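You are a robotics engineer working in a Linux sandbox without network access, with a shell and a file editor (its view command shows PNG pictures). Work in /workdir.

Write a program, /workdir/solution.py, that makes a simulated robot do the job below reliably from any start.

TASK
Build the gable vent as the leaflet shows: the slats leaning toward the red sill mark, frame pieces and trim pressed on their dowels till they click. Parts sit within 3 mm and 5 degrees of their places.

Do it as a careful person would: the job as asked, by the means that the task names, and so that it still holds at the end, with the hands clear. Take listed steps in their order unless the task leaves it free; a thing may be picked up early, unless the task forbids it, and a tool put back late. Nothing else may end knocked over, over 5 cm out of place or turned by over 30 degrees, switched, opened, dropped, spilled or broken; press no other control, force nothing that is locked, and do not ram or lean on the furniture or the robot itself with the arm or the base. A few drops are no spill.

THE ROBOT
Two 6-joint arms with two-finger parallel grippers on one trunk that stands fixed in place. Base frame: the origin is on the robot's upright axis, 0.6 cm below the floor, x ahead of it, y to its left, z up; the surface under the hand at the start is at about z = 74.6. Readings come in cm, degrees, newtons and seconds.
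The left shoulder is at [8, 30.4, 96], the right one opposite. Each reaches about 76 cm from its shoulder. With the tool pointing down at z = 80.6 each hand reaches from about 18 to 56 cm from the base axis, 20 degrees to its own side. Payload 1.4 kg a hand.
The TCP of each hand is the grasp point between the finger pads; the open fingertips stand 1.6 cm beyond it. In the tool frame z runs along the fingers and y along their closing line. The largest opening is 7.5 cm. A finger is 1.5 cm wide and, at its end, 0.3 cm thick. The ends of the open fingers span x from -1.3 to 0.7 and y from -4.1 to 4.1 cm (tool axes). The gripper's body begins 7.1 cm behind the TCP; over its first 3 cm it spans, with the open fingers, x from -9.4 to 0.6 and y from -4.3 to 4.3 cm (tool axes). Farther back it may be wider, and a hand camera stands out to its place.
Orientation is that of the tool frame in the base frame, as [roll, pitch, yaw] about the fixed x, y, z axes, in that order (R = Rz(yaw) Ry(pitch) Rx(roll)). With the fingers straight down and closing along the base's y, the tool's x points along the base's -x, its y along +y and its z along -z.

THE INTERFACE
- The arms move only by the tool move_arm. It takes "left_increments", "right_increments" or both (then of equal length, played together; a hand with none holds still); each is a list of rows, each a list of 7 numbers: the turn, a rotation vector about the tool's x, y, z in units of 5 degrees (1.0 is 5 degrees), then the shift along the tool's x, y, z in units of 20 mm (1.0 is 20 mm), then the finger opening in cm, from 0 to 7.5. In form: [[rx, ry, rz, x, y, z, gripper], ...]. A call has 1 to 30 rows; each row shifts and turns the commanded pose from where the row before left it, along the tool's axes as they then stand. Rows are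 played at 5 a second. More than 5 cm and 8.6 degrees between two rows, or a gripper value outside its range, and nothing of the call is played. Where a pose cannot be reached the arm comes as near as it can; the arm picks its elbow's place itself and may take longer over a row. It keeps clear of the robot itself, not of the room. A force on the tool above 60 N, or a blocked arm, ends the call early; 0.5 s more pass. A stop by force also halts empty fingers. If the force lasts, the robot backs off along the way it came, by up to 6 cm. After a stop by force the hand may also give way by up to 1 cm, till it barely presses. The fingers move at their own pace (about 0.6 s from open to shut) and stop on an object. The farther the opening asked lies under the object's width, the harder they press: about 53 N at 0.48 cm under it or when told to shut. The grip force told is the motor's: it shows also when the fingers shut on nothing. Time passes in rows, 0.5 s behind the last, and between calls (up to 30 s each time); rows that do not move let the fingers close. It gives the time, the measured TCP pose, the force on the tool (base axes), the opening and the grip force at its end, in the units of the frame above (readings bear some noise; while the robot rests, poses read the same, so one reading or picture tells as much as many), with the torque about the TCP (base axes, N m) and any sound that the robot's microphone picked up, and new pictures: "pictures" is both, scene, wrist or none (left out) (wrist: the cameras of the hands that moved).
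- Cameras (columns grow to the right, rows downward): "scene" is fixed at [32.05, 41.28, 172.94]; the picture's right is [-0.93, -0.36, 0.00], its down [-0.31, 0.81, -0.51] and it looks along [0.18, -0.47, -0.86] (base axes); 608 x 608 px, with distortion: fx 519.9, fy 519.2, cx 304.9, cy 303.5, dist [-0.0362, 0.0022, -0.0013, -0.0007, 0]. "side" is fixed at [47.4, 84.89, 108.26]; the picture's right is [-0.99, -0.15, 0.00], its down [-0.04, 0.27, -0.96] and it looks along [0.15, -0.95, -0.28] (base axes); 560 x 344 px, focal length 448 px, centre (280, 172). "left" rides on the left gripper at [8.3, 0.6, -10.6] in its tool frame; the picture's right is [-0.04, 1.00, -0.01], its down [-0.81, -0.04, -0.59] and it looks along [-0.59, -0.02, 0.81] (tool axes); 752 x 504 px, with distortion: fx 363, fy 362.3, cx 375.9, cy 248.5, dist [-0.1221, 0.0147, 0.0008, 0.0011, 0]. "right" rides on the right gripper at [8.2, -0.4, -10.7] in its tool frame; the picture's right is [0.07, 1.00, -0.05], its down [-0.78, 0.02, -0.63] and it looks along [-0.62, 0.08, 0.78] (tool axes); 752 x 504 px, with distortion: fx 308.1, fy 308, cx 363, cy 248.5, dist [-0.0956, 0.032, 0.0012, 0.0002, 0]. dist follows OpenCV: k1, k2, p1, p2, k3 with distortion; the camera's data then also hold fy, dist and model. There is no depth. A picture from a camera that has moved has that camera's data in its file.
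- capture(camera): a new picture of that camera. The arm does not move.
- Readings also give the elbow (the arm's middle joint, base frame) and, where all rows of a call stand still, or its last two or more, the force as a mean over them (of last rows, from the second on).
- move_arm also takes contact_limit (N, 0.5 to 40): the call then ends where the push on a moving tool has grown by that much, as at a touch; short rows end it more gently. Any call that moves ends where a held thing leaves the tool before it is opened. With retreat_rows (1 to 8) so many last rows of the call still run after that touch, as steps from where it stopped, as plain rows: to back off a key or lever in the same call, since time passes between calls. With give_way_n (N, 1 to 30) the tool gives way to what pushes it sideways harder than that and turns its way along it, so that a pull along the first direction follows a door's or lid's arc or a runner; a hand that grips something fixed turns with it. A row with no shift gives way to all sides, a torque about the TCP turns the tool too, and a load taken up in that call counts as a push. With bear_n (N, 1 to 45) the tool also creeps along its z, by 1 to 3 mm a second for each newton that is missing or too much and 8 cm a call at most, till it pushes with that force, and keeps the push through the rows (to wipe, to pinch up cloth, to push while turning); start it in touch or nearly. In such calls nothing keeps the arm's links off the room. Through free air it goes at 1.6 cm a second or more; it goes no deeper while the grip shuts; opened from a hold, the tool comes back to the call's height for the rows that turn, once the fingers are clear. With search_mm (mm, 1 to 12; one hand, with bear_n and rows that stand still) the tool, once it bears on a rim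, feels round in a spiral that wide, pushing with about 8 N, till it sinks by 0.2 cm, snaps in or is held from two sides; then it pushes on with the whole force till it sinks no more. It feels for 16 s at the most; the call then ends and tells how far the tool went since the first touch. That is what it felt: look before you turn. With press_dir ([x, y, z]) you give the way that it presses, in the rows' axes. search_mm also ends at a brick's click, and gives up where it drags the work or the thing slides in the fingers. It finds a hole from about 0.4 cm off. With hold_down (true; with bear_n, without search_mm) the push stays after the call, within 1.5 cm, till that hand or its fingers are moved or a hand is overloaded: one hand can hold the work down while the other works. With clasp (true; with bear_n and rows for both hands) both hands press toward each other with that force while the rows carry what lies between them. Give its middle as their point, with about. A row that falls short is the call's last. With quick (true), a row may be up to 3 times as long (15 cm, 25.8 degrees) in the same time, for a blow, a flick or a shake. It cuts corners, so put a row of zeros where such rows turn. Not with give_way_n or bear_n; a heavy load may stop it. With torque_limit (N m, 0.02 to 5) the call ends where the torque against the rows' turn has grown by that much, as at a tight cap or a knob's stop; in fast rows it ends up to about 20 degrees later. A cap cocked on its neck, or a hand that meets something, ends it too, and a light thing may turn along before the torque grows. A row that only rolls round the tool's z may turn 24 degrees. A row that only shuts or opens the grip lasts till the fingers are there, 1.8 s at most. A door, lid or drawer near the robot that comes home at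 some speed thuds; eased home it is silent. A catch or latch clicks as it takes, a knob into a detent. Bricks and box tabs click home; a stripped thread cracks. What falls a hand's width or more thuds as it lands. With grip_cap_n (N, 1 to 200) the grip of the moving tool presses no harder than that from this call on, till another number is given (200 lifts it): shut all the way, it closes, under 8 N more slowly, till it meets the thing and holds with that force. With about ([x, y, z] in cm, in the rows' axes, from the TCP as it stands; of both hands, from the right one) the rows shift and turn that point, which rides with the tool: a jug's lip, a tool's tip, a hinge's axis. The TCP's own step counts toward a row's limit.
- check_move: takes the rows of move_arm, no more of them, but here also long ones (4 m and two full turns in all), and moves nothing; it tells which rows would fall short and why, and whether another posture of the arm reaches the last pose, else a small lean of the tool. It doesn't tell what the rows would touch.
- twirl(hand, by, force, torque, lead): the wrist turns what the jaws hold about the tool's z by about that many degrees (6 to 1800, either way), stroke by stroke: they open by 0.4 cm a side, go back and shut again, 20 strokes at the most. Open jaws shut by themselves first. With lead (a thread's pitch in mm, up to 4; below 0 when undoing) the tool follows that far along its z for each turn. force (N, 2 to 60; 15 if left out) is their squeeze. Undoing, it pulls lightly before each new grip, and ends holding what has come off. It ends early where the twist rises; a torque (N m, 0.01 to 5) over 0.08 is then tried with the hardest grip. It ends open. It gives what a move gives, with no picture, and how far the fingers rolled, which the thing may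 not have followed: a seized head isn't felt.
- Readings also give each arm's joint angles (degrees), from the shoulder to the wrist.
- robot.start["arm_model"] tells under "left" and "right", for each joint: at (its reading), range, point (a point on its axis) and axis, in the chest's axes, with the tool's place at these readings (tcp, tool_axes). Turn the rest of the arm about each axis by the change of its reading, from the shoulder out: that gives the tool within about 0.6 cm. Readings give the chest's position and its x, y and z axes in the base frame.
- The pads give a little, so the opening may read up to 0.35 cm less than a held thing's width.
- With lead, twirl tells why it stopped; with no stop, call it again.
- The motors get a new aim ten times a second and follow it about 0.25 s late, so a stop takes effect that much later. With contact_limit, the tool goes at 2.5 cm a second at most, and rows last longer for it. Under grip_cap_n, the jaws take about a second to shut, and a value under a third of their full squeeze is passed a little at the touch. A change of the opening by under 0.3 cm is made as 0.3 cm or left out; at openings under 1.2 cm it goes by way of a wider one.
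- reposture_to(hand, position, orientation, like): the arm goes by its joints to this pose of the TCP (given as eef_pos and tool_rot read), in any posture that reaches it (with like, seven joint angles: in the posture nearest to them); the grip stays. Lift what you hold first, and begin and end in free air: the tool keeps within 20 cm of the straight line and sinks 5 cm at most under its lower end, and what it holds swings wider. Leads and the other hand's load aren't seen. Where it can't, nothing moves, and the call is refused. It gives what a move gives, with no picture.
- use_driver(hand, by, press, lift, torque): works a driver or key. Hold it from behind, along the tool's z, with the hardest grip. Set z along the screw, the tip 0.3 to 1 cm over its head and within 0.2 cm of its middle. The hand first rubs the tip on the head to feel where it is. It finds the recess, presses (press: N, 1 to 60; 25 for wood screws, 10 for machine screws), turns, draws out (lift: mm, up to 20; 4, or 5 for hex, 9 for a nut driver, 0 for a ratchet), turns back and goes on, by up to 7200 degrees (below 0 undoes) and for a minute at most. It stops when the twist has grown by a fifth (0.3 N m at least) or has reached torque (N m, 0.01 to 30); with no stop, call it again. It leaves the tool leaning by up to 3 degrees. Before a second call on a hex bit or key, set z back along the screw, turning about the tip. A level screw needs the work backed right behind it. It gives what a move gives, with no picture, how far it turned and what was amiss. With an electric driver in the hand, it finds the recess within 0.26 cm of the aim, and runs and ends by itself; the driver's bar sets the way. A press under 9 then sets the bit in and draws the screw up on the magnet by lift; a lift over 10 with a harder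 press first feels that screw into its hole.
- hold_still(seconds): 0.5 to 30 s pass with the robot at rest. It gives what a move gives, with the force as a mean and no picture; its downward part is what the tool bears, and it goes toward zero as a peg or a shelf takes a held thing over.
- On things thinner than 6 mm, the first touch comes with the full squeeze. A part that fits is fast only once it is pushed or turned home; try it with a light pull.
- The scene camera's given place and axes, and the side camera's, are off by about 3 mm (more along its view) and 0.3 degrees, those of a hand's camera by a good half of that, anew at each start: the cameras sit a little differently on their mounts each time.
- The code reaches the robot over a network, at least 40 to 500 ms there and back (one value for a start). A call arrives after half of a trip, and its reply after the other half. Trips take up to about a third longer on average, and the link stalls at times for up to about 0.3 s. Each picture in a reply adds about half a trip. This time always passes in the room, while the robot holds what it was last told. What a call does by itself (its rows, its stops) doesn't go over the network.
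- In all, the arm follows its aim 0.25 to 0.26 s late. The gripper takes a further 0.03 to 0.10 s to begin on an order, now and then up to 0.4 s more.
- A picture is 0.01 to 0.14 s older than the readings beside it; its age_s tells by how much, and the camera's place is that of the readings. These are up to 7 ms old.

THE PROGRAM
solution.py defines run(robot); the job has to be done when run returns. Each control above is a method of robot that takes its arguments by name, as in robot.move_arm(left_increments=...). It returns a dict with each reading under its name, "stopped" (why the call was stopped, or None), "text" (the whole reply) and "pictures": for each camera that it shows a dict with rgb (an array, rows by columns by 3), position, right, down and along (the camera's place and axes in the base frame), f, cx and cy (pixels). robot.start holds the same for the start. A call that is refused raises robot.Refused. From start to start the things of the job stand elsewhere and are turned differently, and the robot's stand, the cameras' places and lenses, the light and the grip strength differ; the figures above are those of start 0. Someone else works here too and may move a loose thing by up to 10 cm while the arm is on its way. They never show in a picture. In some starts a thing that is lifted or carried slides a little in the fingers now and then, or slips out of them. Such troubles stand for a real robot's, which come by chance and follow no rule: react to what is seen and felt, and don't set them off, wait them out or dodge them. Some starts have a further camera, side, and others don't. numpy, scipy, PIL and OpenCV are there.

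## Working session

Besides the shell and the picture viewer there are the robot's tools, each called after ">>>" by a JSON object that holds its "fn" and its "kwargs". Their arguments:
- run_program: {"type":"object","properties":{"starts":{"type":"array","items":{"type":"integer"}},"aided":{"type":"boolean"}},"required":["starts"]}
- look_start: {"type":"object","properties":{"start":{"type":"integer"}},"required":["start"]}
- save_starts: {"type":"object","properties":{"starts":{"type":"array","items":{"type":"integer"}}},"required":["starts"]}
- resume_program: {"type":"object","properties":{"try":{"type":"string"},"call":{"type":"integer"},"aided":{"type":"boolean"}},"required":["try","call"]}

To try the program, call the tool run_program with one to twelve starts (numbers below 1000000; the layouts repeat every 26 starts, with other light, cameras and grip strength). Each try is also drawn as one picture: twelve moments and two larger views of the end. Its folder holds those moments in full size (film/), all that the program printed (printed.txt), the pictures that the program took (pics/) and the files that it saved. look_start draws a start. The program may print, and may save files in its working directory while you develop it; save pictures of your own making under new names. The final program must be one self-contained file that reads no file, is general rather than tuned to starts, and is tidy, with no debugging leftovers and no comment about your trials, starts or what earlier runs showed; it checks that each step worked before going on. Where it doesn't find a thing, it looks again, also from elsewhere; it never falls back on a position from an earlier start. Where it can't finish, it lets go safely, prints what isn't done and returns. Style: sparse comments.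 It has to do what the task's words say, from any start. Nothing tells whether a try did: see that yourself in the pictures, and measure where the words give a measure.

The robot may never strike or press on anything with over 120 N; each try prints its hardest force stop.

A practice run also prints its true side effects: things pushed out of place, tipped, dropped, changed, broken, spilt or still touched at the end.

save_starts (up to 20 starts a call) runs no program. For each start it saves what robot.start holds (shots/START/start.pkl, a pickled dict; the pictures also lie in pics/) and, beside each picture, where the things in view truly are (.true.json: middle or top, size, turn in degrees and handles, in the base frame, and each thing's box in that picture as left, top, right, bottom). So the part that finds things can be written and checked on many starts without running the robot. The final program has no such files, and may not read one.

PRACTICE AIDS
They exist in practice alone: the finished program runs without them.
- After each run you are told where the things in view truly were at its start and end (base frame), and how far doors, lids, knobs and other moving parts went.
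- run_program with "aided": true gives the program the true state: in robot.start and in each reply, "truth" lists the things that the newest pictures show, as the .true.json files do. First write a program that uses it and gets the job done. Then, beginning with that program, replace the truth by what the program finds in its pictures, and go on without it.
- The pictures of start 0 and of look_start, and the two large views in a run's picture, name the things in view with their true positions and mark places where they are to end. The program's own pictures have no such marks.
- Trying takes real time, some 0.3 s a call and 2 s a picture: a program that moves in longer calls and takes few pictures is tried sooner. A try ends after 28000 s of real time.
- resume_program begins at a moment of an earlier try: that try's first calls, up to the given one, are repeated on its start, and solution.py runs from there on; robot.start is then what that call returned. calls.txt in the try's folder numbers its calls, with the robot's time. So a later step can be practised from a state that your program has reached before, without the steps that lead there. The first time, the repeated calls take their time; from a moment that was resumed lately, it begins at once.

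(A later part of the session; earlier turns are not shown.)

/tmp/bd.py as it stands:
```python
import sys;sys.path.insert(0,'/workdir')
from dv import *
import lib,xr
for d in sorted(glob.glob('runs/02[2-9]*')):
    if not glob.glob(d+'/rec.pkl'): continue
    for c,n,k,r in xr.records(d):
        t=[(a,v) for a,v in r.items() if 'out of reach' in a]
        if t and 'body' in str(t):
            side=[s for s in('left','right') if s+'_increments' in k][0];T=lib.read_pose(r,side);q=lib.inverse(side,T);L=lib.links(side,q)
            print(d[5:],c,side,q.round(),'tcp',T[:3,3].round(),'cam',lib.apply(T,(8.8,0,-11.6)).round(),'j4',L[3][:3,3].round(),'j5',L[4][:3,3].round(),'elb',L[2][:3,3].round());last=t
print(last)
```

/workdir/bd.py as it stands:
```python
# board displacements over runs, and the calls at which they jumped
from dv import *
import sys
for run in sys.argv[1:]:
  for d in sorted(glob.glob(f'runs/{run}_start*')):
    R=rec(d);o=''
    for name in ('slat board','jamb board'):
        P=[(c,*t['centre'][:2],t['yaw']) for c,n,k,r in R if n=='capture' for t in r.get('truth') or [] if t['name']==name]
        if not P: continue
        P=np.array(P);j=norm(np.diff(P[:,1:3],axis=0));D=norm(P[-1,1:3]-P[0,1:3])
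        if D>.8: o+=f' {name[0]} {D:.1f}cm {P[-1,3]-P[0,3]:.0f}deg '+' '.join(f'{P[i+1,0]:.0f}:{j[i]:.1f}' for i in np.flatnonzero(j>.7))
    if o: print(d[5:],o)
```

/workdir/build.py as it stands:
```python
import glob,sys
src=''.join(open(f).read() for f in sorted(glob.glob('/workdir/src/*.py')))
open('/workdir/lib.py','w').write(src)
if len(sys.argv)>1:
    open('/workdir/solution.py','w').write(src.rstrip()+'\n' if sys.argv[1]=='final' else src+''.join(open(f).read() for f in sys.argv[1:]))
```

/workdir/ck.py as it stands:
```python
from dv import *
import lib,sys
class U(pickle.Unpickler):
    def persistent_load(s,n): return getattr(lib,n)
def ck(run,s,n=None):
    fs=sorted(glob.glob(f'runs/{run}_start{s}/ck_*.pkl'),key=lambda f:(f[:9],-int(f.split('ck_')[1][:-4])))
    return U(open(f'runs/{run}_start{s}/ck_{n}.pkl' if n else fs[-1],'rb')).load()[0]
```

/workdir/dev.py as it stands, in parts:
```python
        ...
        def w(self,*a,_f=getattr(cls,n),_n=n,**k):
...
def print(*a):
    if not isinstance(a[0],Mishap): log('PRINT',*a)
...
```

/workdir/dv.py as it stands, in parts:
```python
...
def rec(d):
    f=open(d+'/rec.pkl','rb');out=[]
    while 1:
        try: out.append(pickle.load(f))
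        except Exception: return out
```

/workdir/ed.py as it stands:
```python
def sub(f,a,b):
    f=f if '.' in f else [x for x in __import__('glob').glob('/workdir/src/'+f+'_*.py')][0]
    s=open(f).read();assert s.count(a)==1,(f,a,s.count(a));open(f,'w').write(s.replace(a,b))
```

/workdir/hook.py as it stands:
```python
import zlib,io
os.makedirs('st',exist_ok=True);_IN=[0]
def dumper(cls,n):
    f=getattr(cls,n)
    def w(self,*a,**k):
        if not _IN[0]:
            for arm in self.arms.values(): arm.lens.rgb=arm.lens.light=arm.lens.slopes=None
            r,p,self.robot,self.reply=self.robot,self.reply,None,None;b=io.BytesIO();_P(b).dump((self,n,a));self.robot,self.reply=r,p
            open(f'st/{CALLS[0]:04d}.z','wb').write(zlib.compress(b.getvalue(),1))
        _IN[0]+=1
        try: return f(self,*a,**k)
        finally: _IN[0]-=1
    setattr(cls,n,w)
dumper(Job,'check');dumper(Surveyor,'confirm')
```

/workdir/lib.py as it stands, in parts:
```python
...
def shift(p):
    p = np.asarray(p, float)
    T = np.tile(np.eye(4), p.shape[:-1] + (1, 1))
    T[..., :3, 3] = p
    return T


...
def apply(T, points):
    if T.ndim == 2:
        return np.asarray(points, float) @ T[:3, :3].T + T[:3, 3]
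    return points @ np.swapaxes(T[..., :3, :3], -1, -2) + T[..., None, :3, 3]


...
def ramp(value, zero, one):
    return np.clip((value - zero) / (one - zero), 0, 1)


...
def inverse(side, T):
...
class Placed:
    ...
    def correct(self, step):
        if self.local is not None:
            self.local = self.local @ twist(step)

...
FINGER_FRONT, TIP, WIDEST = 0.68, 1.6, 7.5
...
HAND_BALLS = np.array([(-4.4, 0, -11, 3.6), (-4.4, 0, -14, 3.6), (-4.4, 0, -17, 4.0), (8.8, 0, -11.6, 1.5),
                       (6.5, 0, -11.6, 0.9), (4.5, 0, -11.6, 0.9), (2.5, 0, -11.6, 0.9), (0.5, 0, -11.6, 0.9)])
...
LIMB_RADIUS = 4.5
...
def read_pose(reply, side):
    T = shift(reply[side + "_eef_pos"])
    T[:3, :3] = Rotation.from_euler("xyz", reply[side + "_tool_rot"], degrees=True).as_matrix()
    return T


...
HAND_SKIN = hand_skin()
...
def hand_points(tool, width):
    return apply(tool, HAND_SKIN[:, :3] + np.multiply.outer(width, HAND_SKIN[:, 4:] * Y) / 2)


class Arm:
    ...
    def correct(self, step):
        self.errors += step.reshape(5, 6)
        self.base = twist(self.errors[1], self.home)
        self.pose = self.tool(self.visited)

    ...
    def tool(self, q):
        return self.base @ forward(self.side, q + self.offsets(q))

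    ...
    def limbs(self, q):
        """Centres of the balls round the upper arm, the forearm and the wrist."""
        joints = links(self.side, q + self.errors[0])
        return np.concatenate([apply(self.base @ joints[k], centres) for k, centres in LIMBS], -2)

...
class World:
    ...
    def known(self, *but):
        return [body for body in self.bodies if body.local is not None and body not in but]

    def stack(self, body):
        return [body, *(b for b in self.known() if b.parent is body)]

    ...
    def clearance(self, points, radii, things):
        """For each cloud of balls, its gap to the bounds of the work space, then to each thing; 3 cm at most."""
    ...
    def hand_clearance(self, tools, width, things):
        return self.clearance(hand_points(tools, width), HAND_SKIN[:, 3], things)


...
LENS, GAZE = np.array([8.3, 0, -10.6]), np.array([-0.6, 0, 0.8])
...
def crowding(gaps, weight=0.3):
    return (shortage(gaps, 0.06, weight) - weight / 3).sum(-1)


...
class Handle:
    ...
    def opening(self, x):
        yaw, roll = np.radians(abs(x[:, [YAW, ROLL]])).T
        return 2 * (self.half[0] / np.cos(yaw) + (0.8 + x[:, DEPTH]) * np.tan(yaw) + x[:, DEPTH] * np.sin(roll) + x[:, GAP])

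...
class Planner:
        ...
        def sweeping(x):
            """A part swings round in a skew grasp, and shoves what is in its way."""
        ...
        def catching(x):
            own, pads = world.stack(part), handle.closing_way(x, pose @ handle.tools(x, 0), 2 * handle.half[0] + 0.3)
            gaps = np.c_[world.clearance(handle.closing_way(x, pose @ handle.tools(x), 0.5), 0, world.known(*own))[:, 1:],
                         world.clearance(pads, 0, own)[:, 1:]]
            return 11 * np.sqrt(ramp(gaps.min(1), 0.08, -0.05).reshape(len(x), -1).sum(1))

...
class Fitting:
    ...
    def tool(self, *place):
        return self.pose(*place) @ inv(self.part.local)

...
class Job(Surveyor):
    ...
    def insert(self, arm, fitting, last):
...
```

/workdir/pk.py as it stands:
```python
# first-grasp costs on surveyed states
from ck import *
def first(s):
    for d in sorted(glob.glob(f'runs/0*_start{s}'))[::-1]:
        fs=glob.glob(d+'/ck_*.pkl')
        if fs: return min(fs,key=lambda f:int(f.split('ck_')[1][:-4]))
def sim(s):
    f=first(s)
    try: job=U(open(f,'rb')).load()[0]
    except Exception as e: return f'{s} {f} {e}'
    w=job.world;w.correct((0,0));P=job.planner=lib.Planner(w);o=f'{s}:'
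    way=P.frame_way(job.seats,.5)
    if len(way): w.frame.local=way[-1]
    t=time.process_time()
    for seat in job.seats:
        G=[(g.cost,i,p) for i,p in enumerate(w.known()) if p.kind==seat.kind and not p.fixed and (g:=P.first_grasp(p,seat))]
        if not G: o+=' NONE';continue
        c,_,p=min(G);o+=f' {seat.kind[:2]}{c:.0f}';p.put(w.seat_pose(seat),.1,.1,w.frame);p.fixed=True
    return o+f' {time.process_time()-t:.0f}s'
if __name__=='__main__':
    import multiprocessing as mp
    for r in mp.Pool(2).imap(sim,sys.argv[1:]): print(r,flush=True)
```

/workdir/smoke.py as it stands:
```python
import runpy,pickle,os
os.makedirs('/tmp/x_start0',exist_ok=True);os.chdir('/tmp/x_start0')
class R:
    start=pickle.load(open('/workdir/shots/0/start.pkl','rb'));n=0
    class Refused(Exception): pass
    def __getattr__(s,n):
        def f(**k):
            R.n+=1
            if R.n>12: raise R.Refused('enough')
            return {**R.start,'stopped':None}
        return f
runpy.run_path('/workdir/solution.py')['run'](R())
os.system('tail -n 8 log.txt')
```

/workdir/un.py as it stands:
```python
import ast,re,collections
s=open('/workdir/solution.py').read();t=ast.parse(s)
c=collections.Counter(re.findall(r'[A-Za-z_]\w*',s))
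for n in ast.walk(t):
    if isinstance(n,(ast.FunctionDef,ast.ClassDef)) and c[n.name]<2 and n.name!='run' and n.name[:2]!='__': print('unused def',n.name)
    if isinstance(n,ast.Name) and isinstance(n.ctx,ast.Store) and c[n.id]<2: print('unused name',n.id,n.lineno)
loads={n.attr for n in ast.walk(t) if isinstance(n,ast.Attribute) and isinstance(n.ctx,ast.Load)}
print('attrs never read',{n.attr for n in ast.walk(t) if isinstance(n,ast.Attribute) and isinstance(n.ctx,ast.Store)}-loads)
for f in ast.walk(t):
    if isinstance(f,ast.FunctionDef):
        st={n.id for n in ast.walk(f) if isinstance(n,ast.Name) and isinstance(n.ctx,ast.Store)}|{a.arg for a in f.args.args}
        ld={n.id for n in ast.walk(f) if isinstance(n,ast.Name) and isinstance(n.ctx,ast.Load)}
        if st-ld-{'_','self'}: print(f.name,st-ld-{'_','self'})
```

```bash
cd /workdir && sed -n 82,135p src/d_arm.py && cat > /tmp/q.py <<'E'
import sys; sys.path.insert(0,'/workdir')
from ck import *
from lib import *
job=ck('045',322,222);w=job.world;w.correct((0,0));a=w.arms['right']
R=rec('runs/045_start322')
for c,n,k,r in R:
    if 223<=c<=236 and n=='move_arm':
        q=inverse('right',read_pose(r,'right'));T=a.tool(q);th=w.stack(w.frame)
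        P=hand_points(T[None],r['right_width'])[0]
        g=w.clearance(P[:,None],HAND_SKIN[:,3:4],th)[:,1:];i=g.min(1).argmin()
        L=a.limbs(q);gl=w.clearance(L[:,None],LIMB_RADIUS,th)[:,1:]
        print(c,T[:3,3].round(1),T[:3,2].round(2),T[:3,0].round(2),g[i].round(2),HAND_SKIN[i].round(1),'limb',gl.min().round(2),r['right_contact_force'],r['right_wrist_torque'])
E
python3 - < /tmp/q.py; ./ov 045 322 2 1 227r 227s
```

```text
# ---------------------------------------------------------------- one arm

# A finger's sections: tool z, tool x of its back edge, thickness.
FINGER = np.array([(1.6, -0.5, 0.3), (-0.6, -2.6, 0.7), (-1.8, -3.8, 1.1), (-3.2, -5.2, 1.8), (-4.5, -7.0, 2.6),
                   (-5.3, -9.4, 2.9), (-7.1, -9.4, 2.9)])
FINGER_FRONT, TIP, WIDEST = 0.68, 1.6, 7.5
FINGERTIPS = grid((FINGER[0, 1], FINGER_FRONT), (-FINGER[0, 2], FINGER[0, 2]), [TIP])
PALM = grid((-9.4, FINGER_FRONT), (-5, 5), (-9.2, -6.4))
# Balls round the gripper's motor, the camera and its boom: tool x, y, z and radius.
HAND_BALLS = np.array([(-4.4, 0, -11, 3.6), (-4.4, 0, -14, 3.6), (-4.4, 0, -17, 4.0), (8.8, 0, -11.6, 1.5),
                       (6.5, 0, -11.6, 0.9), (4.5, 0, -11.6, 0.9), (2.5, 0, -11.6, 0.9), (0.5, 0, -11.6, 0.9)])
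LIMBS = [(1, grid([0], [0], (20, 26.4))), (2, grid((2, 7, 12, 17, 21, 24.5), [0], [6])),
         (3, np.array([(0, 0, -5), (5, 0, -7.4)]))]
LIMB_RADIUS = 4.5
# A joint trails its aim by up to FRICTION; that lag builds up by STICKING times the joint's own motion.
FRICTION = np.array([0.26, 0.74, 0.37, 0.43, 0.46, 0.32])
STICKING = np.array([1.2, 4.5, 2.6, 1.8, 2.3, 1.6])
STIFFNESS = np.array([1.3, 1.3, 1.3, 0.26, 0.2, 0.2])
WANDER = np.array([0.13, 0.09, 0.11, 0.18, 0.18, 0.18])


def read_pose(reply, side):
    T = shift(reply[side + "_eef_pos"])
    T[:3, :3] = Rotation.from_euler("xyz", reply[side + "_tool_rot"], degrees=True).as_matrix()
    return T


def hand_hulls(width):
    hulls = [PALM]
    for k, pair in itertools.product((-1, 1), zip(FINGER, FINGER[1:])):
        hulls.append(np.vstack([grid((back, FINGER_FRONT), (k * width / 2, k * (width / 2 + thick)), [z])
                                for z, back, thick in pair]))
    return hulls


def hand_skin():
    """Balls over the shut hand: x, y, z, radius, and the way along y that each goes as the hand opens."""
    balls = [(*ball, 0) for ball in HAND_BALLS]
    balls += [(x, y, -7.4, 1.3, 0) for x, y in grid(np.linspace(-8.8, 0, 5), np.linspace(-4.2, 4.2, 5))]
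    for row, z in enumerate(np.arange(TIP, -5.5, -0.5)):
        back, thick = (np.interp(-z, -FINGER[:, 0], FINGER[:, k]) for k in (1, 2))
        spots = [(back, y) for y in np.linspace(0, thick, int(thick / 0.65) + 2)]
        if row % 2 == 0:
            spots += list(grid(np.linspace(back, FINGER_FRONT, 3 if z > 0 else 5)[1:], (0, thick)))
        balls += [(x, k * y, z, 0, k) for x, y in spots for k in (-1, 1)]
    return np.array(balls)


HAND_SKIN = hand_skin()
PAD = np.array([(x, 0, z) for z in np.arange(TIP, -3.5, -0.8) for x in np.arange(FINGER_FRONT, z - 2.2, -0.6)])


def hand_points(tool, width):
    return apply(tool, HAND_SKIN[:, :3] + np.multiply.outer(width, HAND_SKIN[:, 4:] * Y) / 2)
223 [ 31.2 -40.2 115.2] [ 0.85 -0.29 -0.45] [-0.41  0.2  -0.89] [3. 3. 3. 3.] [ -4.4   0.  -11.    3.6   0. ] limb 3.0 [2.2, 0.6, 2.0] [-0.03, -0.08, -0.07]
224 [ 59.4 -10.7  79.3] [ 0.61 -0.41 -0.68] [-0.63  0.28 -0.73] [ 3.    3.   -0.12  3.  ] [  8.8   0.  -11.6   1.5   0. ] limb 3.0 [-9.1, -6.7, 2.0] [0.0, 0.1, 0.01]
228 [ 61.4 -11.   78.5] [ 0.62 -0.38 -0.69] [-0.63  0.28 -0.72] [ 3.    3.   -0.72  3.  ] [  8.8   0.  -11.6   1.5   0. ] limb 3.0 [-8.6, -3.7, 3.6] [0.1, 0.21, 0.01]
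229 [ 61.7 -11.4  78.5] [ 0.62 -0.38 -0.69] [-0.63  0.29 -0.72] [ 3.   3.  -0.5  3. ] [  8.8   0.  -11.6   1.5   0. ] limb 3.0 [-2.8, 1.5, 5.4] [0.19, 0.52, -0.11]
230 [ 61.7 -11.5  78.4] [ 0.62 -0.39 -0.69] [-0.62  0.29 -0.72] [ 3.    3.   -0.53  3.  ] [  8.8   0.  -11.6   1.5   0. ] limb 3.0 [-2.7, 0.4, 7.3] [0.38, 0.73, 0.02]
231 [ 61.7 -11.5  78.4] [ 0.62 -0.38 -0.69] [-0.63  0.29 -0.72] [ 3.    3.   -0.45  3.  ] [  8.8   0.  -11.6   1.5   0. ] limb 3.0 [-3.2, 2.0, 8.2] [0.51, 0.78, 0.02]
232 [ 63.3 -11.9  78.4] [ 0.63 -0.37 -0.69] [-0.62  0.29 -0.73] [3.  3.  0.5 3. ] [  8.8   0.  -11.6   1.5   0. ] limb 3.0 [-8.3, -2.2, 8.6] [0.38, 0.87, -0.02]
233 [ 63.3 -11.9  78.3] [ 0.63 -0.36 -0.69] [-0.62  0.29 -0.72] [3.   3.   0.49 3.  ] [  8.8   0.  -11.6   1.5   0. ] limb 3.0 [-8.4, -1.7, 13.6] [0.84, 1.53, -0.02]
234 [ 63.3 -11.9  78.3] [ 0.63 -0.36 -0.69] [-0.62  0.3  -0.72] [3.  3.  0.5 3. ] [  8.8   0.  -11.6   1.5   0. ] limb 3.0 [-7.6, -1.6, 13.3] [1.13, 1.56, 0.26]
235 [ 63.3 -11.9  78.3] [ 0.63 -0.36 -0.69] [-0.62  0.3  -0.72] [3.  3.  0.5 3. ] [  8.8   0.  -11.6   1.5   0. ] limb 3.0 [-7.2, -0.9, 15.0] [1.05, 1.69, 0.19]
236 [ 60.1 -11.   79.2] [ 0.61 -0.4  -0.69] [-0.63  0.29 -0.72] [ 3.    3.   -0.06  3.  ] [  8.8   0.  -11.6   1.5   0. ] limb 3.0 [7.9, 4.2, -1.1] [0.05, -0.02, 0.08]
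```

View /workdir/v/m.png

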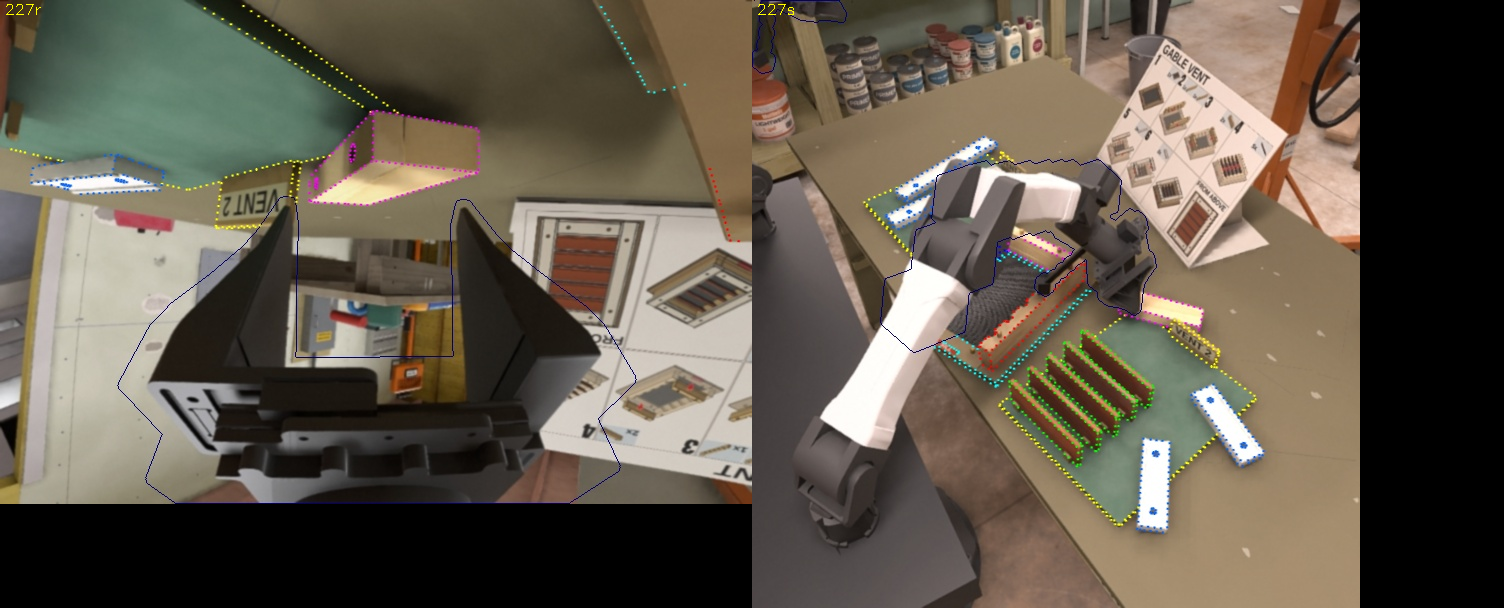

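```bash
cd /workdir && cat > /tmp/e.py <<'E'
import sys; sys.path.insert(0,'/workdir')
from ed import sub
sub('g','''        def dear(x):
            tools = pose @ handle.tools(x)
            sight = world.clearance(apply(tools, np.linspace(LENS - 5 * Z, 0 * Z, 14)), 0, world.known(*world.stack(part)))
            return (crowding(world.hand_clearance(tools, handle.opening(x), [part, *others])) + more_dear(x) + catching(x)
                    + crowding(world.hand_clearance(tools @ shift(-6 * Z), WIDEST, [])) + (sweeping(x) if skew else 0)
                    + 6 * ramp(sight[:, 1:].min(1), 0.5, -0.3))
''','''        def approach(tools):
            """The camera needs room on the way in, and a view of the part."""
            things, camera = world.known(*world.stack(part)), HAND_BALLS[3]
            sight = world.clearance(apply(tools, np.linspace(LENS - 5 * Z, 0 * Z, 14)), 0, things)
            room = world.clearance(apply(tools, camera[:3] - np.outer(range(1, 6), Z)), camera[3], things)
            return (crowding(world.hand_clearance(tools @ shift(-6 * Z), WIDEST, [])) + crowding(room[:, 1:])
                    + 6 * ramp(sight[:, 1:].min(1), 0.5, -0.3))

        def dear(x):
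            tools = pose @ handle.tools(x)
            return (crowding(world.hand_clearance(tools, handle.opening(x), [part, *others])) + more_dear(x) + catching(x)
                    + approach(tools) + (sweeping(x) if skew else 0))
''')
E
python3 - < /tmp/e.py; python3 build.py dev.py hook.py; ls -d runs/04[0-5]_* | sed 's/.*start//' | awk '{a[$1%26]=$1} END{for(i=0;i<26;i++) printf "%s:%s ",i,a[i]}'
```

```text
0:182 1:261 2:314 3:263 4:186 5:161 6:370 7:189 8:268 9:191 10:322 11:271 12:168 13:325 14:274 15:171 16:276 17:277 18:174 19:201 20:332 21:333 22:178 23:335 24:336 25:181 
```

```bash
cd /workdir && timeout 570 python3 pk.py 322 182 261 314 263 186 161 370 189 268 191 271 168 325 274 171 276 277 174 201 332 333 178 335 336 181
```

```text
322: le5 ri3 ra26 ra26 sl3 sl3 sl3 sl4 sl7 lo5 lo9 sh16 sh7 120s
182: le15 ri9 ra4 ra5 sl3 sl3 sl4 sl4 sl7 lo7 lo20 sh5 sh17 88s
261: le3 ri9 ra8 ra21 sl3 sl3 sl4 sl5 sl7 lo5 lo11 sh8 sh71 90s
314: le19 ri5 ra17 ra4 sl3 sl3 sl4 sl4 sl7 lo5 lo5 sh14 sh11 130s
263: le12 ri18 ra5 ra3 sl3 sl3 sl4 sl4 sl7 lo5 lo24 sh5 sh6 79s
186: le28 ri16 ra17 ra17 sl7 sl10 sl14 sl16 sl19 lo14 lo10 sh4 sh11 202s
161: le16 ri11 ra9 ra14 sl3 sl3 sl4 sl4 sl7 lo6 lo13 sh13 sh7 94s
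370: le10 ri17 ra5 ra11 sl8 sl11 sl22 sl29 sl29 lo7 lo4 sh5 sh18 195s
189: le4 ri10 ra6 ra5 sl3 sl3 sl4 sl4 sl7 lo6 lo21 sh5 sh6 69s
```

```bash
cd /workdir && pkill -f pk.py; python3 build.py dev.py hook.py && python3 smoke.py | tail -1; cp -r src /tmp/src_ctx13_a
```

```text
 12 END 1s 2cpu MB 150
```

>>> {"fn": "run_program", "kwargs": {"starts": [348,396,313,316,327,334,324,330,331,337], "aided": true}}

```text
start 348: the program ran to its end; ended at 1563 s after 801 calls; force stops 0; side effects: none; picture: runs/046_start348/film.png
truly, at the start (base frame, cm): screened back frame middle [57.0, 8.3, 74.3], turned -81.0 degrees; cedar slat middle [34.8, -24.4, 76.7], turned 102.0 degrees; cedar slat middle [38.5, -23.6, 76.7], turned 102.0 degrees; cedar slat middle [42.1, -22.8, 76.7], turned 102.0 degrees; cedar slat middle [45.7, -22.0, 76.7], turned 102.0 degrees; cedar slat middle [49.4, -21.2, 76.7], turned 102.0 degrees; left jamb middle [45.1, 31.2, 77.0], turned 99.0 degrees; right jamb middle [44.3, 22.5, 77.0], turned 105.0 degrees; frame rail middle [53.0, -19.7, 77.0], turned 92.0 degrees; frame rail middle [64.7, -13.1, 74.8], turned 132.0 degrees; long trim middle [48.2, 47.2, 74.8], turned -69.0 degrees; long trim middle [44.2, 37.2, 74.8], turned 101.0 degrees; short trim middle [44.0, -39.9, 74.8], turned -128.0 degrees; short trim middle [59.2, -37.3, 74.8], turned 85.0 degrees; slat board middle [49.0, -26.1, 75.6], turned -78.0 degrees; jamb board middle [45.0, 35.0, 75.6], turned -81.0 degrees
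truly, at the end (base frame, cm): screened back frame middle [41.3, 3.4, 74.3], turned -67.0 degrees; cedar slat middle [49.0, 6.8, 76.7], turned -67.0 degrees; cedar slat middle [45.2, 5.1, 76.7], turned 113.0 degrees; cedar slat middle [41.3, 3.4, 76.7], turned -67.0 degrees; cedar slat middle [37.4, 1.8, 76.7], turned 113.0 degrees; cedar slat middle [33.6, 0.1, 76.7], turned 113.0 degrees; left jamb middle [38.0, 11.2, 77.3], turned -66.0 degrees; right jamb middle [44.6, -4.3, 77.3], turned -67.0 degrees; frame rail middle [52.5, 8.3, 77.3], turned 113.0 degrees; frame rail middle [30.1, -1.4, 77.3], turned 114.0 degrees; long trim middle [44.8, -4.6, 80.1], turned -67.0 degrees; long trim middle [37.9, 11.4, 80.1], turned 113.0 degrees; short trim middle [52.5, 8.3, 80.1], turned -67.0 degrees; short trim middle [30.1, -1.4, 80.1], turned -67.0 degrees; jamb board middle [45.0, 35.0, 75.6], turned -81.0 degrees

start 396: the program ran to its end; ended at 1829 s after 992 calls; force stops 0; side effects: none; picture: runs/046_start396/film.png
truly, at the start (base frame, cm): screened back frame middle [53.4, 0.6, 75.9], turned 95.0 degrees; cedar slat middle [35.4, -26.4, 78.3], turned 97.0 degrees; cedar slat middle [39.1, -26.0, 78.3], turned 97.0 degrees; cedar slat middle [42.9, -25.5, 78.3], turned 97.0 degrees; cedar slat middle [46.6, -25.0, 78.3], turned 97.0 degrees; cedar slat middle [50.4, -24.6, 78.3], turned 97.0 degrees; left jamb middle [42.7, 18.1, 78.7], turned -93.0 degrees; right jamb middle [43.2, 23.5, 78.7], turned -85.0 degrees; frame rail middle [54.6, -25.4, 78.7], turned -81.0 degrees; frame rail middle [58.2, -23.2, 78.7], turned 104.0 degrees; long trim middle [42.5, 40.4, 76.5], turned 94.0 degrees; long trim middle [42.3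, 32.0, 76.5], turned -87.0 degrees; short trim middle [51.8, -41.5, 76.5], turned -20.0 degrees; short trim middle [66.8, -34.9, 76.4], turned -7.0 degrees; jamb board middle [43.7, 29.7, 77.2], turned -86.0 degrees; slat board middle [49.6, -29.5, 77.2], turned -83.0 degrees
truly, at the end (base frame, cm): screened back frame middle [39.0, -1.7, 75.9], turned 97.0 degrees; cedar slat middle [30.5, -2.7, 78.4], turned 97.0 degrees; cedar slat middle [34.8, -2.3, 78.4], turned -83.0 degrees; cedar slat middle [39.0, -1.8, 78.4], turned 97.0 degrees; cedar slat middle [43.3, -1.3, 78.4], turned -83.0 degrees; cedar slat middle [47.5, -0.8, 78.4], turned 97.0 degrees; left jamb middle [40.0, -10.2, 79.0], turned 97.0 degrees; right jamb middle [38.1, 6.8, 79.0], turned 97.0 degrees; frame rail middle [26.7, -3.2, 79.0], turned -83.0 degrees; frame rail middle [51.4, -0.3, 79.0], turned -83.0 degrees; long trim middle [38.0, 7.1, 81.7], turned 96.0 degrees; long trim middle [40.0, -10.5, 81.7], turned 97.0 degrees; short trim middle [26.7, -3.2, 81.7], turned 96.0 degrees; short trim middle [51.4, -0.3, 81.7], turned 96.0 degrees; jamb board middle [43.7, 29.7, 77.2], turned -86.0 degrees

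start 313: the program ran to its end; ended at 1543 s after 845 calls; force stops 0; side effects: none; picture: runs/046_start313/film.png
truly, at the start (base frame, cm): screened back frame middle [56.8, 0.7, 75.0], turned -88.0 degrees; cedar slat middle [38.3, -25.8, 77.4], turned 82.0 degrees; cedar slat middle [41.7, -27.2, 77.4], turned 82.0 degrees; cedar slat middle [45.3, -27.7, 77.4], turned 82.0 degrees; cedar slat middle [48.9, -28.3, 77.4], turned 82.0 degrees; cedar slat middle [51.2, -28.5, 77.4], turned 82.0 degrees; left jamb middle [43.3, 27.5, 77.7], turned 96.0 degrees; right jamb middle [41.7, 19.3, 77.7], turned 107.0 degrees; frame rail middle [57.5, -30.7, 77.7], turned 93.0 degrees; frame rail middle [67.0, -26.5, 75.8], turned 37.0 degrees; long trim middle [48.8, 42.8, 75.6], turned -74.0 degrees; long trim middle [45.0, 34.5, 75.6], turned 99.0 degrees; short trim middle [40.4, -42.6, 75.6], turned -157.0 degrees; short trim middle [67.8, -38.3, 75.2], turned 72.0 degrees; jamb board middle [46.6, 32.3, 76.3], turned -73.0 degrees; slat board middle [50.5, -33.2, 76.3], turned -98.0 degrees
truly, at the end (base frame, cm): screened back frame middle [41.7, -2.2, 75.0], turned -6.0 degrees; cedar slat middle [42.7, 6.0, 77.4], turned -6.0 degrees; cedar slat middle [42.1, 1.9, 77.4], turned -6.0 degrees; cedar slat middle [41.8, -2.2, 77.4], turned -6.0 degrees; cedar slat middle [41.4, -6.3, 77.4], turned 174.0 degrees; cedar slat middle [40.8, -10.4, 77.4], turned 174.0 degrees; left jamb middle [33.5, -1.4, 78.0], turned -6.0 degrees; right jamb middle [49.9, -3.1, 78.0], turned -6.0 degrees; frame rail middle [43.0, 9.7, 78.0], turned 174.0 degrees; frame rail middle [40.4, -14.2, 78.0], turned 174.0 degrees; long trim middle [50.2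, -3.2, 80.7], turned 174.0 degrees; long trim middle [33.2, -1.3, 80.7], turned -6.0 degrees; short trim middle [43.0, 9.7, 80.7], turned 173.0 degrees; short trim middle [40.4, -14.2, 80.7], turned 173.0 degrees; jamb board middle [46.6, 32.3, 76.3], turned -73.0 degrees; slat board middle [50.4, -33.1, 76.3], turned -98.0 degrees

start 316: the program ran to its end; ended at 1524 s after 874 calls; force stops 0; side effects: none; picture: runs/046_start316/film.png
truly, at the start (base frame, cm): screened back frame middle [64.6, -2.6, 76.1], turned 172.0 degrees; cedar slat middle [34.1, -28.3, 78.4], turned 90.0 degrees; cedar slat middle [37.7, -28.3, 78.4], turned 90.0 degrees; cedar slat middle [41.4, -28.3, 78.4], turned 90.0 degrees; cedar slat middle [43.5, -30.5, 78.4], turned 91.0 degrees; cedar slat middle [48.6, -28.2, 78.4], turned 90.0 degrees; left jamb middle [52.4, 25.3, 78.7], turned 91.0 degrees; right jamb middle [52.8, 18.5, 78.7], turned 81.0 degrees; frame rail middle [33.2, -44.8, 76.8], turned 67.0 degrees; frame rail middle [65.3, -25.0, 76.5], turned 1.0 degrees; long trim middle [60.5, 42.5, 76.4], turned 60.0 degrees; long trim middle [54.8, 31.3, 76.6], turned 90.0 degrees; short trim middle [44.7, -44.4, 76.6], turned 177.0 degrees; short trim middle [65.9, -41.1, 76.3], turned -12.0 degrees; slat board middle [47.3, -32.8, 77.4], turned -90.0 degrees; jamb board middle [55.0, 27.8, 77.4], turned -95.0 degrees
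truly, at the end (base frame, cm): screened back frame middle [41.1, -1.2, 76.1], turned 175.0 degrees; cedar slat middle [40.6, -5.3, 78.4], turned -5.0 degrees; cedar slat middle [41.1, -1.2, 78.4], turned 175.0 degrees; cedar slat middle [41.9, 6.9, 78.4], turned 175.0 degrees; cedar slat middle [41.4, 2.8, 78.4], turned 175.0 degrees; cedar slat middle [40.3, -9.4, 78.4], turned -5.0 degrees; left jamb middle [49.3, -2.0, 79.0], turned 175.0 degrees; right jamb middle [32.9, -0.4, 79.0], turned 175.0 degrees; frame rail middle [40.0, -13.1, 79.0], turned 174.0 degrees; frame rail middle [42.2, 10.6, 79.0], turned -6.0 degrees; long trim middle [49.6, -2.0, 81.7], turned -6.0 degrees; long trim middle [32.7, -0.4, 81.7], turned -6.0 degrees; short trim middle [40.0, -13.1, 81.7], turned 174.0 degrees; short trim middle [42.2, 10.6, 81.7], turned -5.0 degrees; slat board middle [47.2, -32.8, 77.4], turned -90.0 degrees

start 327: the simulator could not run this start; take another

start 334: the program ran to its end; ended at 1386 s after 816 calls; force stops 0; side effects: none; picture: runs/046_start334/film.png
truly, at the start (base frame, cm): screened back frame middle [53.9, -1.0, 75.3], turned -91.0 degrees; cedar slat middle [26.9, -27.1, 77.7], turned 87.0 degrees; cedar slat middle [30.7, -27.3, 77.7], turned 87.0 degrees; cedar slat middle [34.4, -27.5, 77.7], turned 87.0 degrees; cedar slat middle [38.1, -27.8, 77.7], turned 87.0 degrees; cedar slat middle [41.8, -28.0, 77.7], turned 87.0 degrees; left jamb middle [46.1, 23.4, 78.1], turned 84.0 degrees; right jamb middle [44.7, 17.7, 78.1], turned 83.0 degrees; frame rail middle [46.4, -28.9, 78.1], turned 96.0 degrees; frame rail middle [55.3, -23.1, 76.1], turned -145.0 degrees; long trim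 middle [42.9, 39.8, 75.9], turned 80.0 degrees; long trim middle [46.2, 29.7, 75.9], turned 85.0 degrees; short trim middle [30.0, -40.8, 75.9], turned -22.0 degrees; short trim middle [57.6, -39.1, 75.5], turned -99.0 degrees; slat board middle [40.2, -32.6, 76.7], turned -93.0 degrees; jamb board middle [46.5, 27.9, 76.7], turned -97.0 degrees
truly, at the end (base frame, cm): screened back frame middle [42.0, -2.3, 75.3], turned -113.0 degrees; cedar slat middle [49.8, -5.5, 77.8], turned 67.0 degrees; cedar slat middle [45.9, -3.9, 77.8], turned 67.0 degrees; cedar slat middle [41.9, -2.4, 77.8], turned 67.0 degrees; cedar slat middle [38.1, -0.7, 77.8], turned 67.0 degrees; cedar slat middle [34.2, 1.0, 77.8], turned 67.0 degrees; left jamb middle [45.2, 5.5, 78.4], turned -113.0 degrees; right jamb middle [38.7, -10.1, 78.4], turned -113.0 degrees; frame rail middle [53.3, -7.1, 78.4], turned 67.0 degrees; frame rail middle [30.6, 2.5, 78.4], turned 67.0 degrees; long trim middle [45.4, 5.7, 81.1], turned 67.0 degrees; long trim middle [38.6, -10.4, 81.1], turned 67.0 degrees; short trim middle [53.3, -7.1, 81.1], turned 67.0 degrees; short trim middle [30.6, 2.5, 81.1], turned 68.0 degrees; slat board middle [40.5, -32.9, 76.7], turned -93.0 degrees; jamb board middle [46.6, 27.9, 76.7], turned -97.0 degrees

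start 324: the program ran to its end; ended at 1513 s after 772 calls; force stops 0; side effects: none; picture: runs/046_start324/film.png
truly, at the start (base frame, cm): screened back frame middle [57.0, 0.3, 74.5], turned -81.0 degrees; cedar slat middle [29.7, -25.8, 76.9], turned 90.0 degrees; cedar slat middle [33.3, -25.8, 76.9], turned 90.0 degrees; cedar slat middle [37.0, -25.8, 76.9], turned 90.0 degrees; cedar slat middle [40.7, -25.9, 76.9], turned 90.0 degrees; cedar slat middle [44.3, -25.9, 76.9], turned 90.0 degrees; left jamb middle [51.2, 25.2, 77.2], turned 87.0 degrees; right jamb middle [44.5, 19.6, 77.2], turned 93.0 degrees; frame rail middle [60.4, -23.2, 75.1], turned 14.0 degrees; frame rail middle [56.6, -16.3, 74.9], turned -179.0 degrees; long trim middle [46.9, 40.4, 75.0], turned 93.0 degrees; long trim middle [46.5, 31.6, 75.0], turned -85.0 degrees; short trim middle [34.7, -42.8, 75.0], turned -154.0 degrees; short trim middle [47.5, -41.1, 75.0], turned 42.0 degrees; slat board middle [42.9, -30.5, 75.8], turned -91.0 degrees; jamb board middle [51.9, 28.8, 75.8], turned -93.0 degrees
truly, at the end (base frame, cm): screened back frame middle [41.0, -0.4, 74.5], turned -73.0 degrees; cedar slat middle [49.0, 2.1, 76.9], turned 107.0 degrees; cedar slat middle [45.0, 0.9, 76.9], turned 107.0 degrees; cedar slat middle [41.1, -0.5, 76.9], turned 107.0 degrees; cedar slat middle [33.1, -2.9, 76.9], turned -73.0 degrees; cedar slat middle [37.1, -1.6, 76.9], turned -73.0 degrees; left jamb middle [38.6, 7.5, 77.5], turned -73.0 degrees; right jamb middle [43.5, -8.4, 77.5], turned -73.0 degrees; frame rail middle [52.6, 3.1, 77.5], turned 107.0 degrees; frame rail middle [29.5, -4.0, 77.5], turned 107.0 degrees; long trim middle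 [43.6, -8.7, 80.2], turned -73.0 degrees; long trim middle [38.5, 7.8, 80.2], turned -73.0 degrees; short trim middle [29.5, -4.0, 80.2], turned -73.0 degrees; short trim middle [52.6, 3.1, 80.2], turned 107.0 degrees; slat board middle [42.9, -30.6, 75.8], turned -91.0 degrees

start 330: the program ran to its end; ended at 1578 s after 794 calls; force stops 0; side effects: none; picture: runs/046_start330/film.png
truly, at the start (base frame, cm): screened back frame middle [53.1, 2.8, 75.6], turned -98.0 degrees; cedar slat middle [34.5, -24.4, 78.0], turned 94.0 degrees; cedar slat middle [38.2, -24.2, 78.0], turned 94.0 degrees; cedar slat middle [42.0, -23.9, 78.0], turned 94.0 degrees; cedar slat middle [45.8, -23.7, 78.0], turned 94.0 degrees; cedar slat middle [49.6, -23.4, 78.0], turned 94.0 degrees; left jamb middle [43.6, 24.8, 78.4], turned 90.0 degrees; right jamb middle [44.4, 29.1, 78.4], turned 87.0 degrees; frame rail middle [54.5, -25.1, 78.4], turned 83.0 degrees; frame rail middle [61.0, -23.1, 78.4], turned 92.0 degrees; long trim middle [46.1, 44.6, 76.1], turned 83.0 degrees; long trim middle [44.7, 36.6, 76.1], turned 85.0 degrees; short trim middle [47.7, -40.0, 76.1], turned -2.0 degrees; short trim middle [60.3, -39.0, 76.1], turned 78.0 degrees; slat board middle [48.5, -28.3, 76.9], turned -86.0 degrees; jamb board middle [45.4, 33.9, 76.9], turned -97.0 degrees
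truly, at the end (base frame, cm): screened back frame middle [41.6, 1.9, 75.6], turned -69.0 degrees; cedar slat middle [49.6, 5.0, 78.0], turned 111.0 degrees; cedar slat middle [45.6, 3.5, 78.0], turned 111.0 degrees; cedar slat middle [41.6, 2.0, 78.0], turned -69.0 degrees; cedar slat middle [37.6, 0.5, 78.0], turned 111.0 degrees; cedar slat middle [33.7, -1.1, 78.0], turned -69.0 degrees; left jamb middle [38.6, 9.9, 78.7], turned -69.0 degrees; right jamb middle [44.7, -6.1, 78.7], turned -69.0 degrees; frame rail middle [53.3, 6.3, 78.7], turned 111.0 degrees; frame rail middle [30.0, -2.6, 78.7], turned -69.0 degrees; long trim middle [44.8, -6.4, 81.4], turned -69.0 degrees; long trim middle [38.5, 10.2, 81.4], turned 111.0 degrees; short trim middle [30.0, -2.6, 81.4], turned 111.0 degrees; short trim middle [53.3, 6.3, 81.4], turned 111.0 degrees; jamb board middle [45.4, 33.9, 76.9], turned -97.0 degrees; slat board middle [48.5, -28.3, 76.9], turned -86.0 degrees

start 331: the program ran to its end; ended at 1579 s after 734 calls; force stops 0; side effects: none; picture: runs/046_start331/film.png
truly, at the start (base frame, cm): screened back frame middle [50.5, -4.0, 75.0], turned -107.0 degrees; cedar slat middle [25.1, -27.9, 77.3], turned 85.0 degrees; cedar slat middle [28.7, -28.2, 77.3], turned 85.0 degrees; cedar slat middle [31.7, -29.5, 77.3], turned 92.0 degrees; cedar slat middle [36.0, -28.9, 77.3], turned 85.0 degrees; cedar slat middle [39.6, -29.2, 77.3], turned 85.0 degrees; left jamb middle [48.4, 22.6, 77.6], turned 93.0 degrees; right jamb middle [49.5, 16.5, 77.6], turned 91.0 degrees; frame rail middle [45.6, -28.1, 77.6], turned -96.0 degrees; frame rail middle [55.2, -30.2, 76.8], turned 82.0 degrees; long trim middle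 [49.4, 38.9, 75.5], turned -96.0 degrees; long trim middle [47.2, 33.5, 75.5], turned -97.0 degrees; short trim middle [32.7, -49.5, 75.2], turned -95.0 degrees; short trim middle [51.1, -45.2, 75.5], turned 171.0 degrees; jamb board middle [48.1, 28.0, 76.2], turned -90.0 degrees; slat board middle [37.9, -33.7, 76.2], turned -95.0 degrees
truly, at the end (base frame, cm): screened back frame middle [42.2, -3.5, 75.0], turned -113.0 degrees; cedar slat middle [42.2, -3.5, 77.3], turned 67.0 degrees; cedar slat middle [34.6, -0.3, 77.3], turned 67.0 degrees; cedar slat middle [38.4, -2.0, 77.3], turned -113.0 degrees; cedar slat middle [46.0, -5.2, 77.3], turned 67.0 degrees; cedar slat middle [49.8, -6.8, 77.3], turned 67.0 degrees; left jamb middle [45.4, 4.1, 77.9], turned -113.0 degrees; right jamb middle [38.9, -11.1, 77.9], turned -113.0 degrees; frame rail middle [53.2, -8.3, 77.9], turned -113.0 degrees; frame rail middle [31.1, 1.2, 77.9], turned 67.0 degrees; long trim middle [45.6, 4.3, 80.6], turned -113.0 degrees; long trim middle [38.8, -11.4, 80.6], turned -113.0 degrees; short trim middle [53.2, -8.3, 80.6], turned 67.0 degrees; short trim middle [31.1, 1.2, 80.6], turned -113.0 degrees; slat board middle [37.8, -33.7, 76.3], turned -95.0 degrees; jamb board middle [48.1, 28.0, 76.3], turned -90.0 degrees

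start 337: the program ran to its end; ended at 1589 s after 848 calls; force stops 0; side effects: none; picture: runs/046_start337/film.png
truly, at the start (base frame, cm): screened back frame middle [52.2, -3.2, 74.7], turned -99.0 degrees; cedar slat middle [22.6, -31.4, 77.0], turned 90.0 degrees; cedar slat middle [26.3, -31.4, 77.0], turned 90.0 degrees; cedar slat middle [29.9, -31.3, 77.0], turned 90.0 degrees; cedar slat middle [33.6, -31.3, 77.0], turned 90.0 degrees; cedar slat middle [37.2, -31.3, 77.0], turned 90.0 degrees; left jamb middle [41.0, 25.0, 77.4], turned 97.0 degrees; right jamb middle [43.5, 13.7, 77.1], turned -77.0 degrees; frame rail middle [41.5, -33.1, 77.4], turned 78.0 degrees; frame rail middle [53.9, -25.2, 75.2], turned 33.0 degrees; long trim middle [39.9, 39.9, 75.2], turned 94.0 degrees; long trim middle [39.6, 31.9, 75.2], turned 93.0 degrees; short trim middle [29.0, -48.5, 75.2], turned -41.0 degrees; short trim middle [54.3, -45.9, 74.9], turned 46.0 degrees; jamb board middle [39.5, 29.5, 76.0], turned -95.0 degrees; slat board middle [35.9, -35.9, 76.0], turned -90.0 degrees
truly, at the end (base frame, cm): screened back frame middle [42.6, -6.2, 74.7], turned -98.0 degrees; cedar slat middle [34.4, -5.0, 77.0], turned -98.0 degrees; cedar slat middle [38.5, -5.6, 77.0], turned -98.0 degrees; cedar slat middle [42.6, -6.2, 77.0], turned -98.0 degrees; cedar slat middle [46.7, -6.8, 77.0], turned -98.0 degrees; cedar slat middle [50.8, -7.4, 77.0], turned -98.0 degrees; left jamb middle [43.8, 1.9, 77.7], turned -98.0 degrees; right jamb middle [41.4, -14.4, 77.7], turned -99.0 degrees; frame rail middle [54.4, -8.0, 77.7], turned -98.0 degrees; frame rail middle [30.7, -4.5, 77.7], turned 82.0 degrees; long trim middle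 [41.3, -14.7, 80.3], turned -98.0 degrees; long trim middle [43.8, 2.2, 80.3], turned 82.0 degrees; short trim middle [54.4, -8.0, 80.3], turned -98.0 degrees; short trim middle [30.7, -4.5, 80.3], turned -98.0 degrees; slat board middle [35.6, -35.9, 76.0], turned -90.0 degrees; jamb board middle [39.6, 29.5, 76.0], turned -95.0 degrees
```

```bash
cd /workdir && ./lb 046 '*' 12; python3 bd.py 046
```

```text
== 046_start313 40:su<r9(42,-2,-6)<l2..p! 111:rija<l10..p! 169:hera<r9...p! 233:sira<r19<l11...p! 304:sl5<r3.. 347:sl4<r3.. 386:sl3<r3.. 426:sl2<r5.. 471:sl1<r7.. 516:letr<l4..p! 566:ritr<l12..p! 619:hetr<r9...p! 682:sitr
  682 no grasp on a short trim |(42,-2,-6)
  709 no grasp on a short trim |f(42,-2,-6)<r23<l12....p! BUILT END845
== 046_start316 40:su<r9<r5(41,-1,175)<l22<r20..p! 142:rija<r16..p! 200:hera<r16<l9...p! 276:sira<r17<l8...p! 353:sl5<r6.. 393:sl4<r9..p 448:sl3<r13<l7... 520:sl2<r15<l7.. 579:sl1<r18<l12.. 642:letr<l12..p! 700:ritr<l5..p! 755:hetr<r4..p! 801:sitr<r11...p! BUILT END874
== 046_start324 40:su<r5(41,-1,-73)<l11..p! 108:rija<l3..p! 157:hera<r17
  166 the rail slipped out of the fingers |f(41,-1,-73)<r17<l10...p! 264:sira<r15<l6...p! 349:sl5<r3.. 389:sl4<r3.. 432:sl3<r3.. 473:sl2<r3.. 517:sl1<r6.. 563:letr<l4.!. 604:ritr<l6.!. 645:hetr<r17<l10...p! 724:sitr<r4..p! BUILT END772
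== 046_start330 40:su<l4(42,2,-69)<l7..p! 108:rija<l3.....p! 193:hera<r15<l9..!. 256:sira<r6...p! 318:sl5<r3.. 359:sl4<r3.. 399:sl3<r3.. 442:sl2<r3.. 485:sl1<r6..pp 553:letr<l4..p! 602:ritr<l5....p! 670:hetr<r21<l10..p! 742:sitr<r4..p! BUILT END794
== 046_start331 40:su<l5
  44 the frame isn't where it should be |f<r5(42,-3,-114)<l13<r7...p! 160:rija<r8.!. 204:hera<r5...p! 267:sira<r4...p! 322:sl5<r3.. 362:sl4<r3.. 402:sl3<r3.. 444:sl2<r4.. 485:sl1<r6.. 523:letr<l6..p! 574:ritr<l7...p! 632:hetr<r5..p! 683:sitr<r5..p! BUILT END734
== 046_start334 40:su<r5(42,-3,-113)<l14<r6...p! 144:rija<r7..p! 200:hera<r6...p! 257:sira<r14<l6...p! 339:sl5<r3.. 382:sl4<r3.. 422:sl3<r3.. 463:sl2<r3... 520:sl1<r7.. 561:letr<l5..p! 611:ritr<l7..p! 659:hetr<r11..p! 714:sitr<r22t
  733 the short trim doesn't come free |(42,-3,-113)<r33..p! BUILT END816
== 046_start337 40:su<l5(43,-6,-98)<l20<r13...p! 134:rija<r6..p! 183:hera<r5
  192 the rail slipped out of the fingers |f(43,-6,-98)<r5
  219 the rail slipped out of the fingers |f(43,-6,-98)<r5...p! 302:sira<r16<l9...p! 378:sl5<r3.. 425:sl4<r3.. 468:sl3<r3.. 510:sl2<r3.. 550:sl1<r7..
  587 the slat isn't where it should be |(43,-6,-98) 613:letr<l5
  626 the long trim slipped out of the fingers |f(43,-6,-98)<l5..p! 693:ritr<l17<r12..p! 760:hetr<r5.!. 794:sitr<r5..p! BUILT END848
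== 046_start348 40:su<l5(42,3,-67)<l7..p! 107:rija<l3..p! 159:hera<l23...p! 218:sira<l25
  222 the rail isn't where it should be |f(42,3,-67)
  246 no grasp on a rail |ff(42,3,-67)<r23<l5..!. 334:sl5<r3.. 377:sl4<r3.. 419:sl3<r3.. 462:sl2<r3.. 504:sl1<r6.. 547:letr<l4..p! 594:ritr<l9..p! 643:hetr<r16<l10....p! 743:sitr<r8..p! BUILT END801
== 046_start396 40:su<r5(45,-1,95)<r16..p!
  111 the left jamb isn't where it should be |(45,-1,94) 133:rija<r17<l7..p! 209:hera<r4
  214 things have moved near the rail |ff(45,-1,95)<r4...p! 289:sira<l2(34,1,74)<r6...p! 396:sl5<r4.. 434:sl4<r5.. 478:sl3<r6.. 522:sl2<r9.. 567:sl1<r2(33,-2,111)<r26<l21.. 675:letr<l3(39,-2,96)<l7.....p! 808:ritr<l4..p! 855:hetr<r5..p! 904:sitr<r24<l16...p! BUILT END992
```

```bash
cd /workdir && ls runs | grep 046; python3 build.py final && python3 un.py; wc solution.py; grep -n "open(\|pickle\|truth\|import " solution.py; cp solution.py /tmp/final_ctx13_a.py; md5sum solution.py; df -h . | tail -1
```

```text
046_start313
046_start316
046_start324
046_start330
046_start331
046_start334
046_start337
046_start348
046_start396
attrs never read set()
  2535  16266 133094 solution.py
2:import contextlib
3:import copy
4:import itertools
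6:import cv2
7:import numpy as np
8:from scipy.ndimage import grey_erosion
9:from scipy.spatial.transform import Rotation
8836244c043e73b9293307b04e93fbf6  solution.py
/dev/vda        252G   40G   42G  50% /
```

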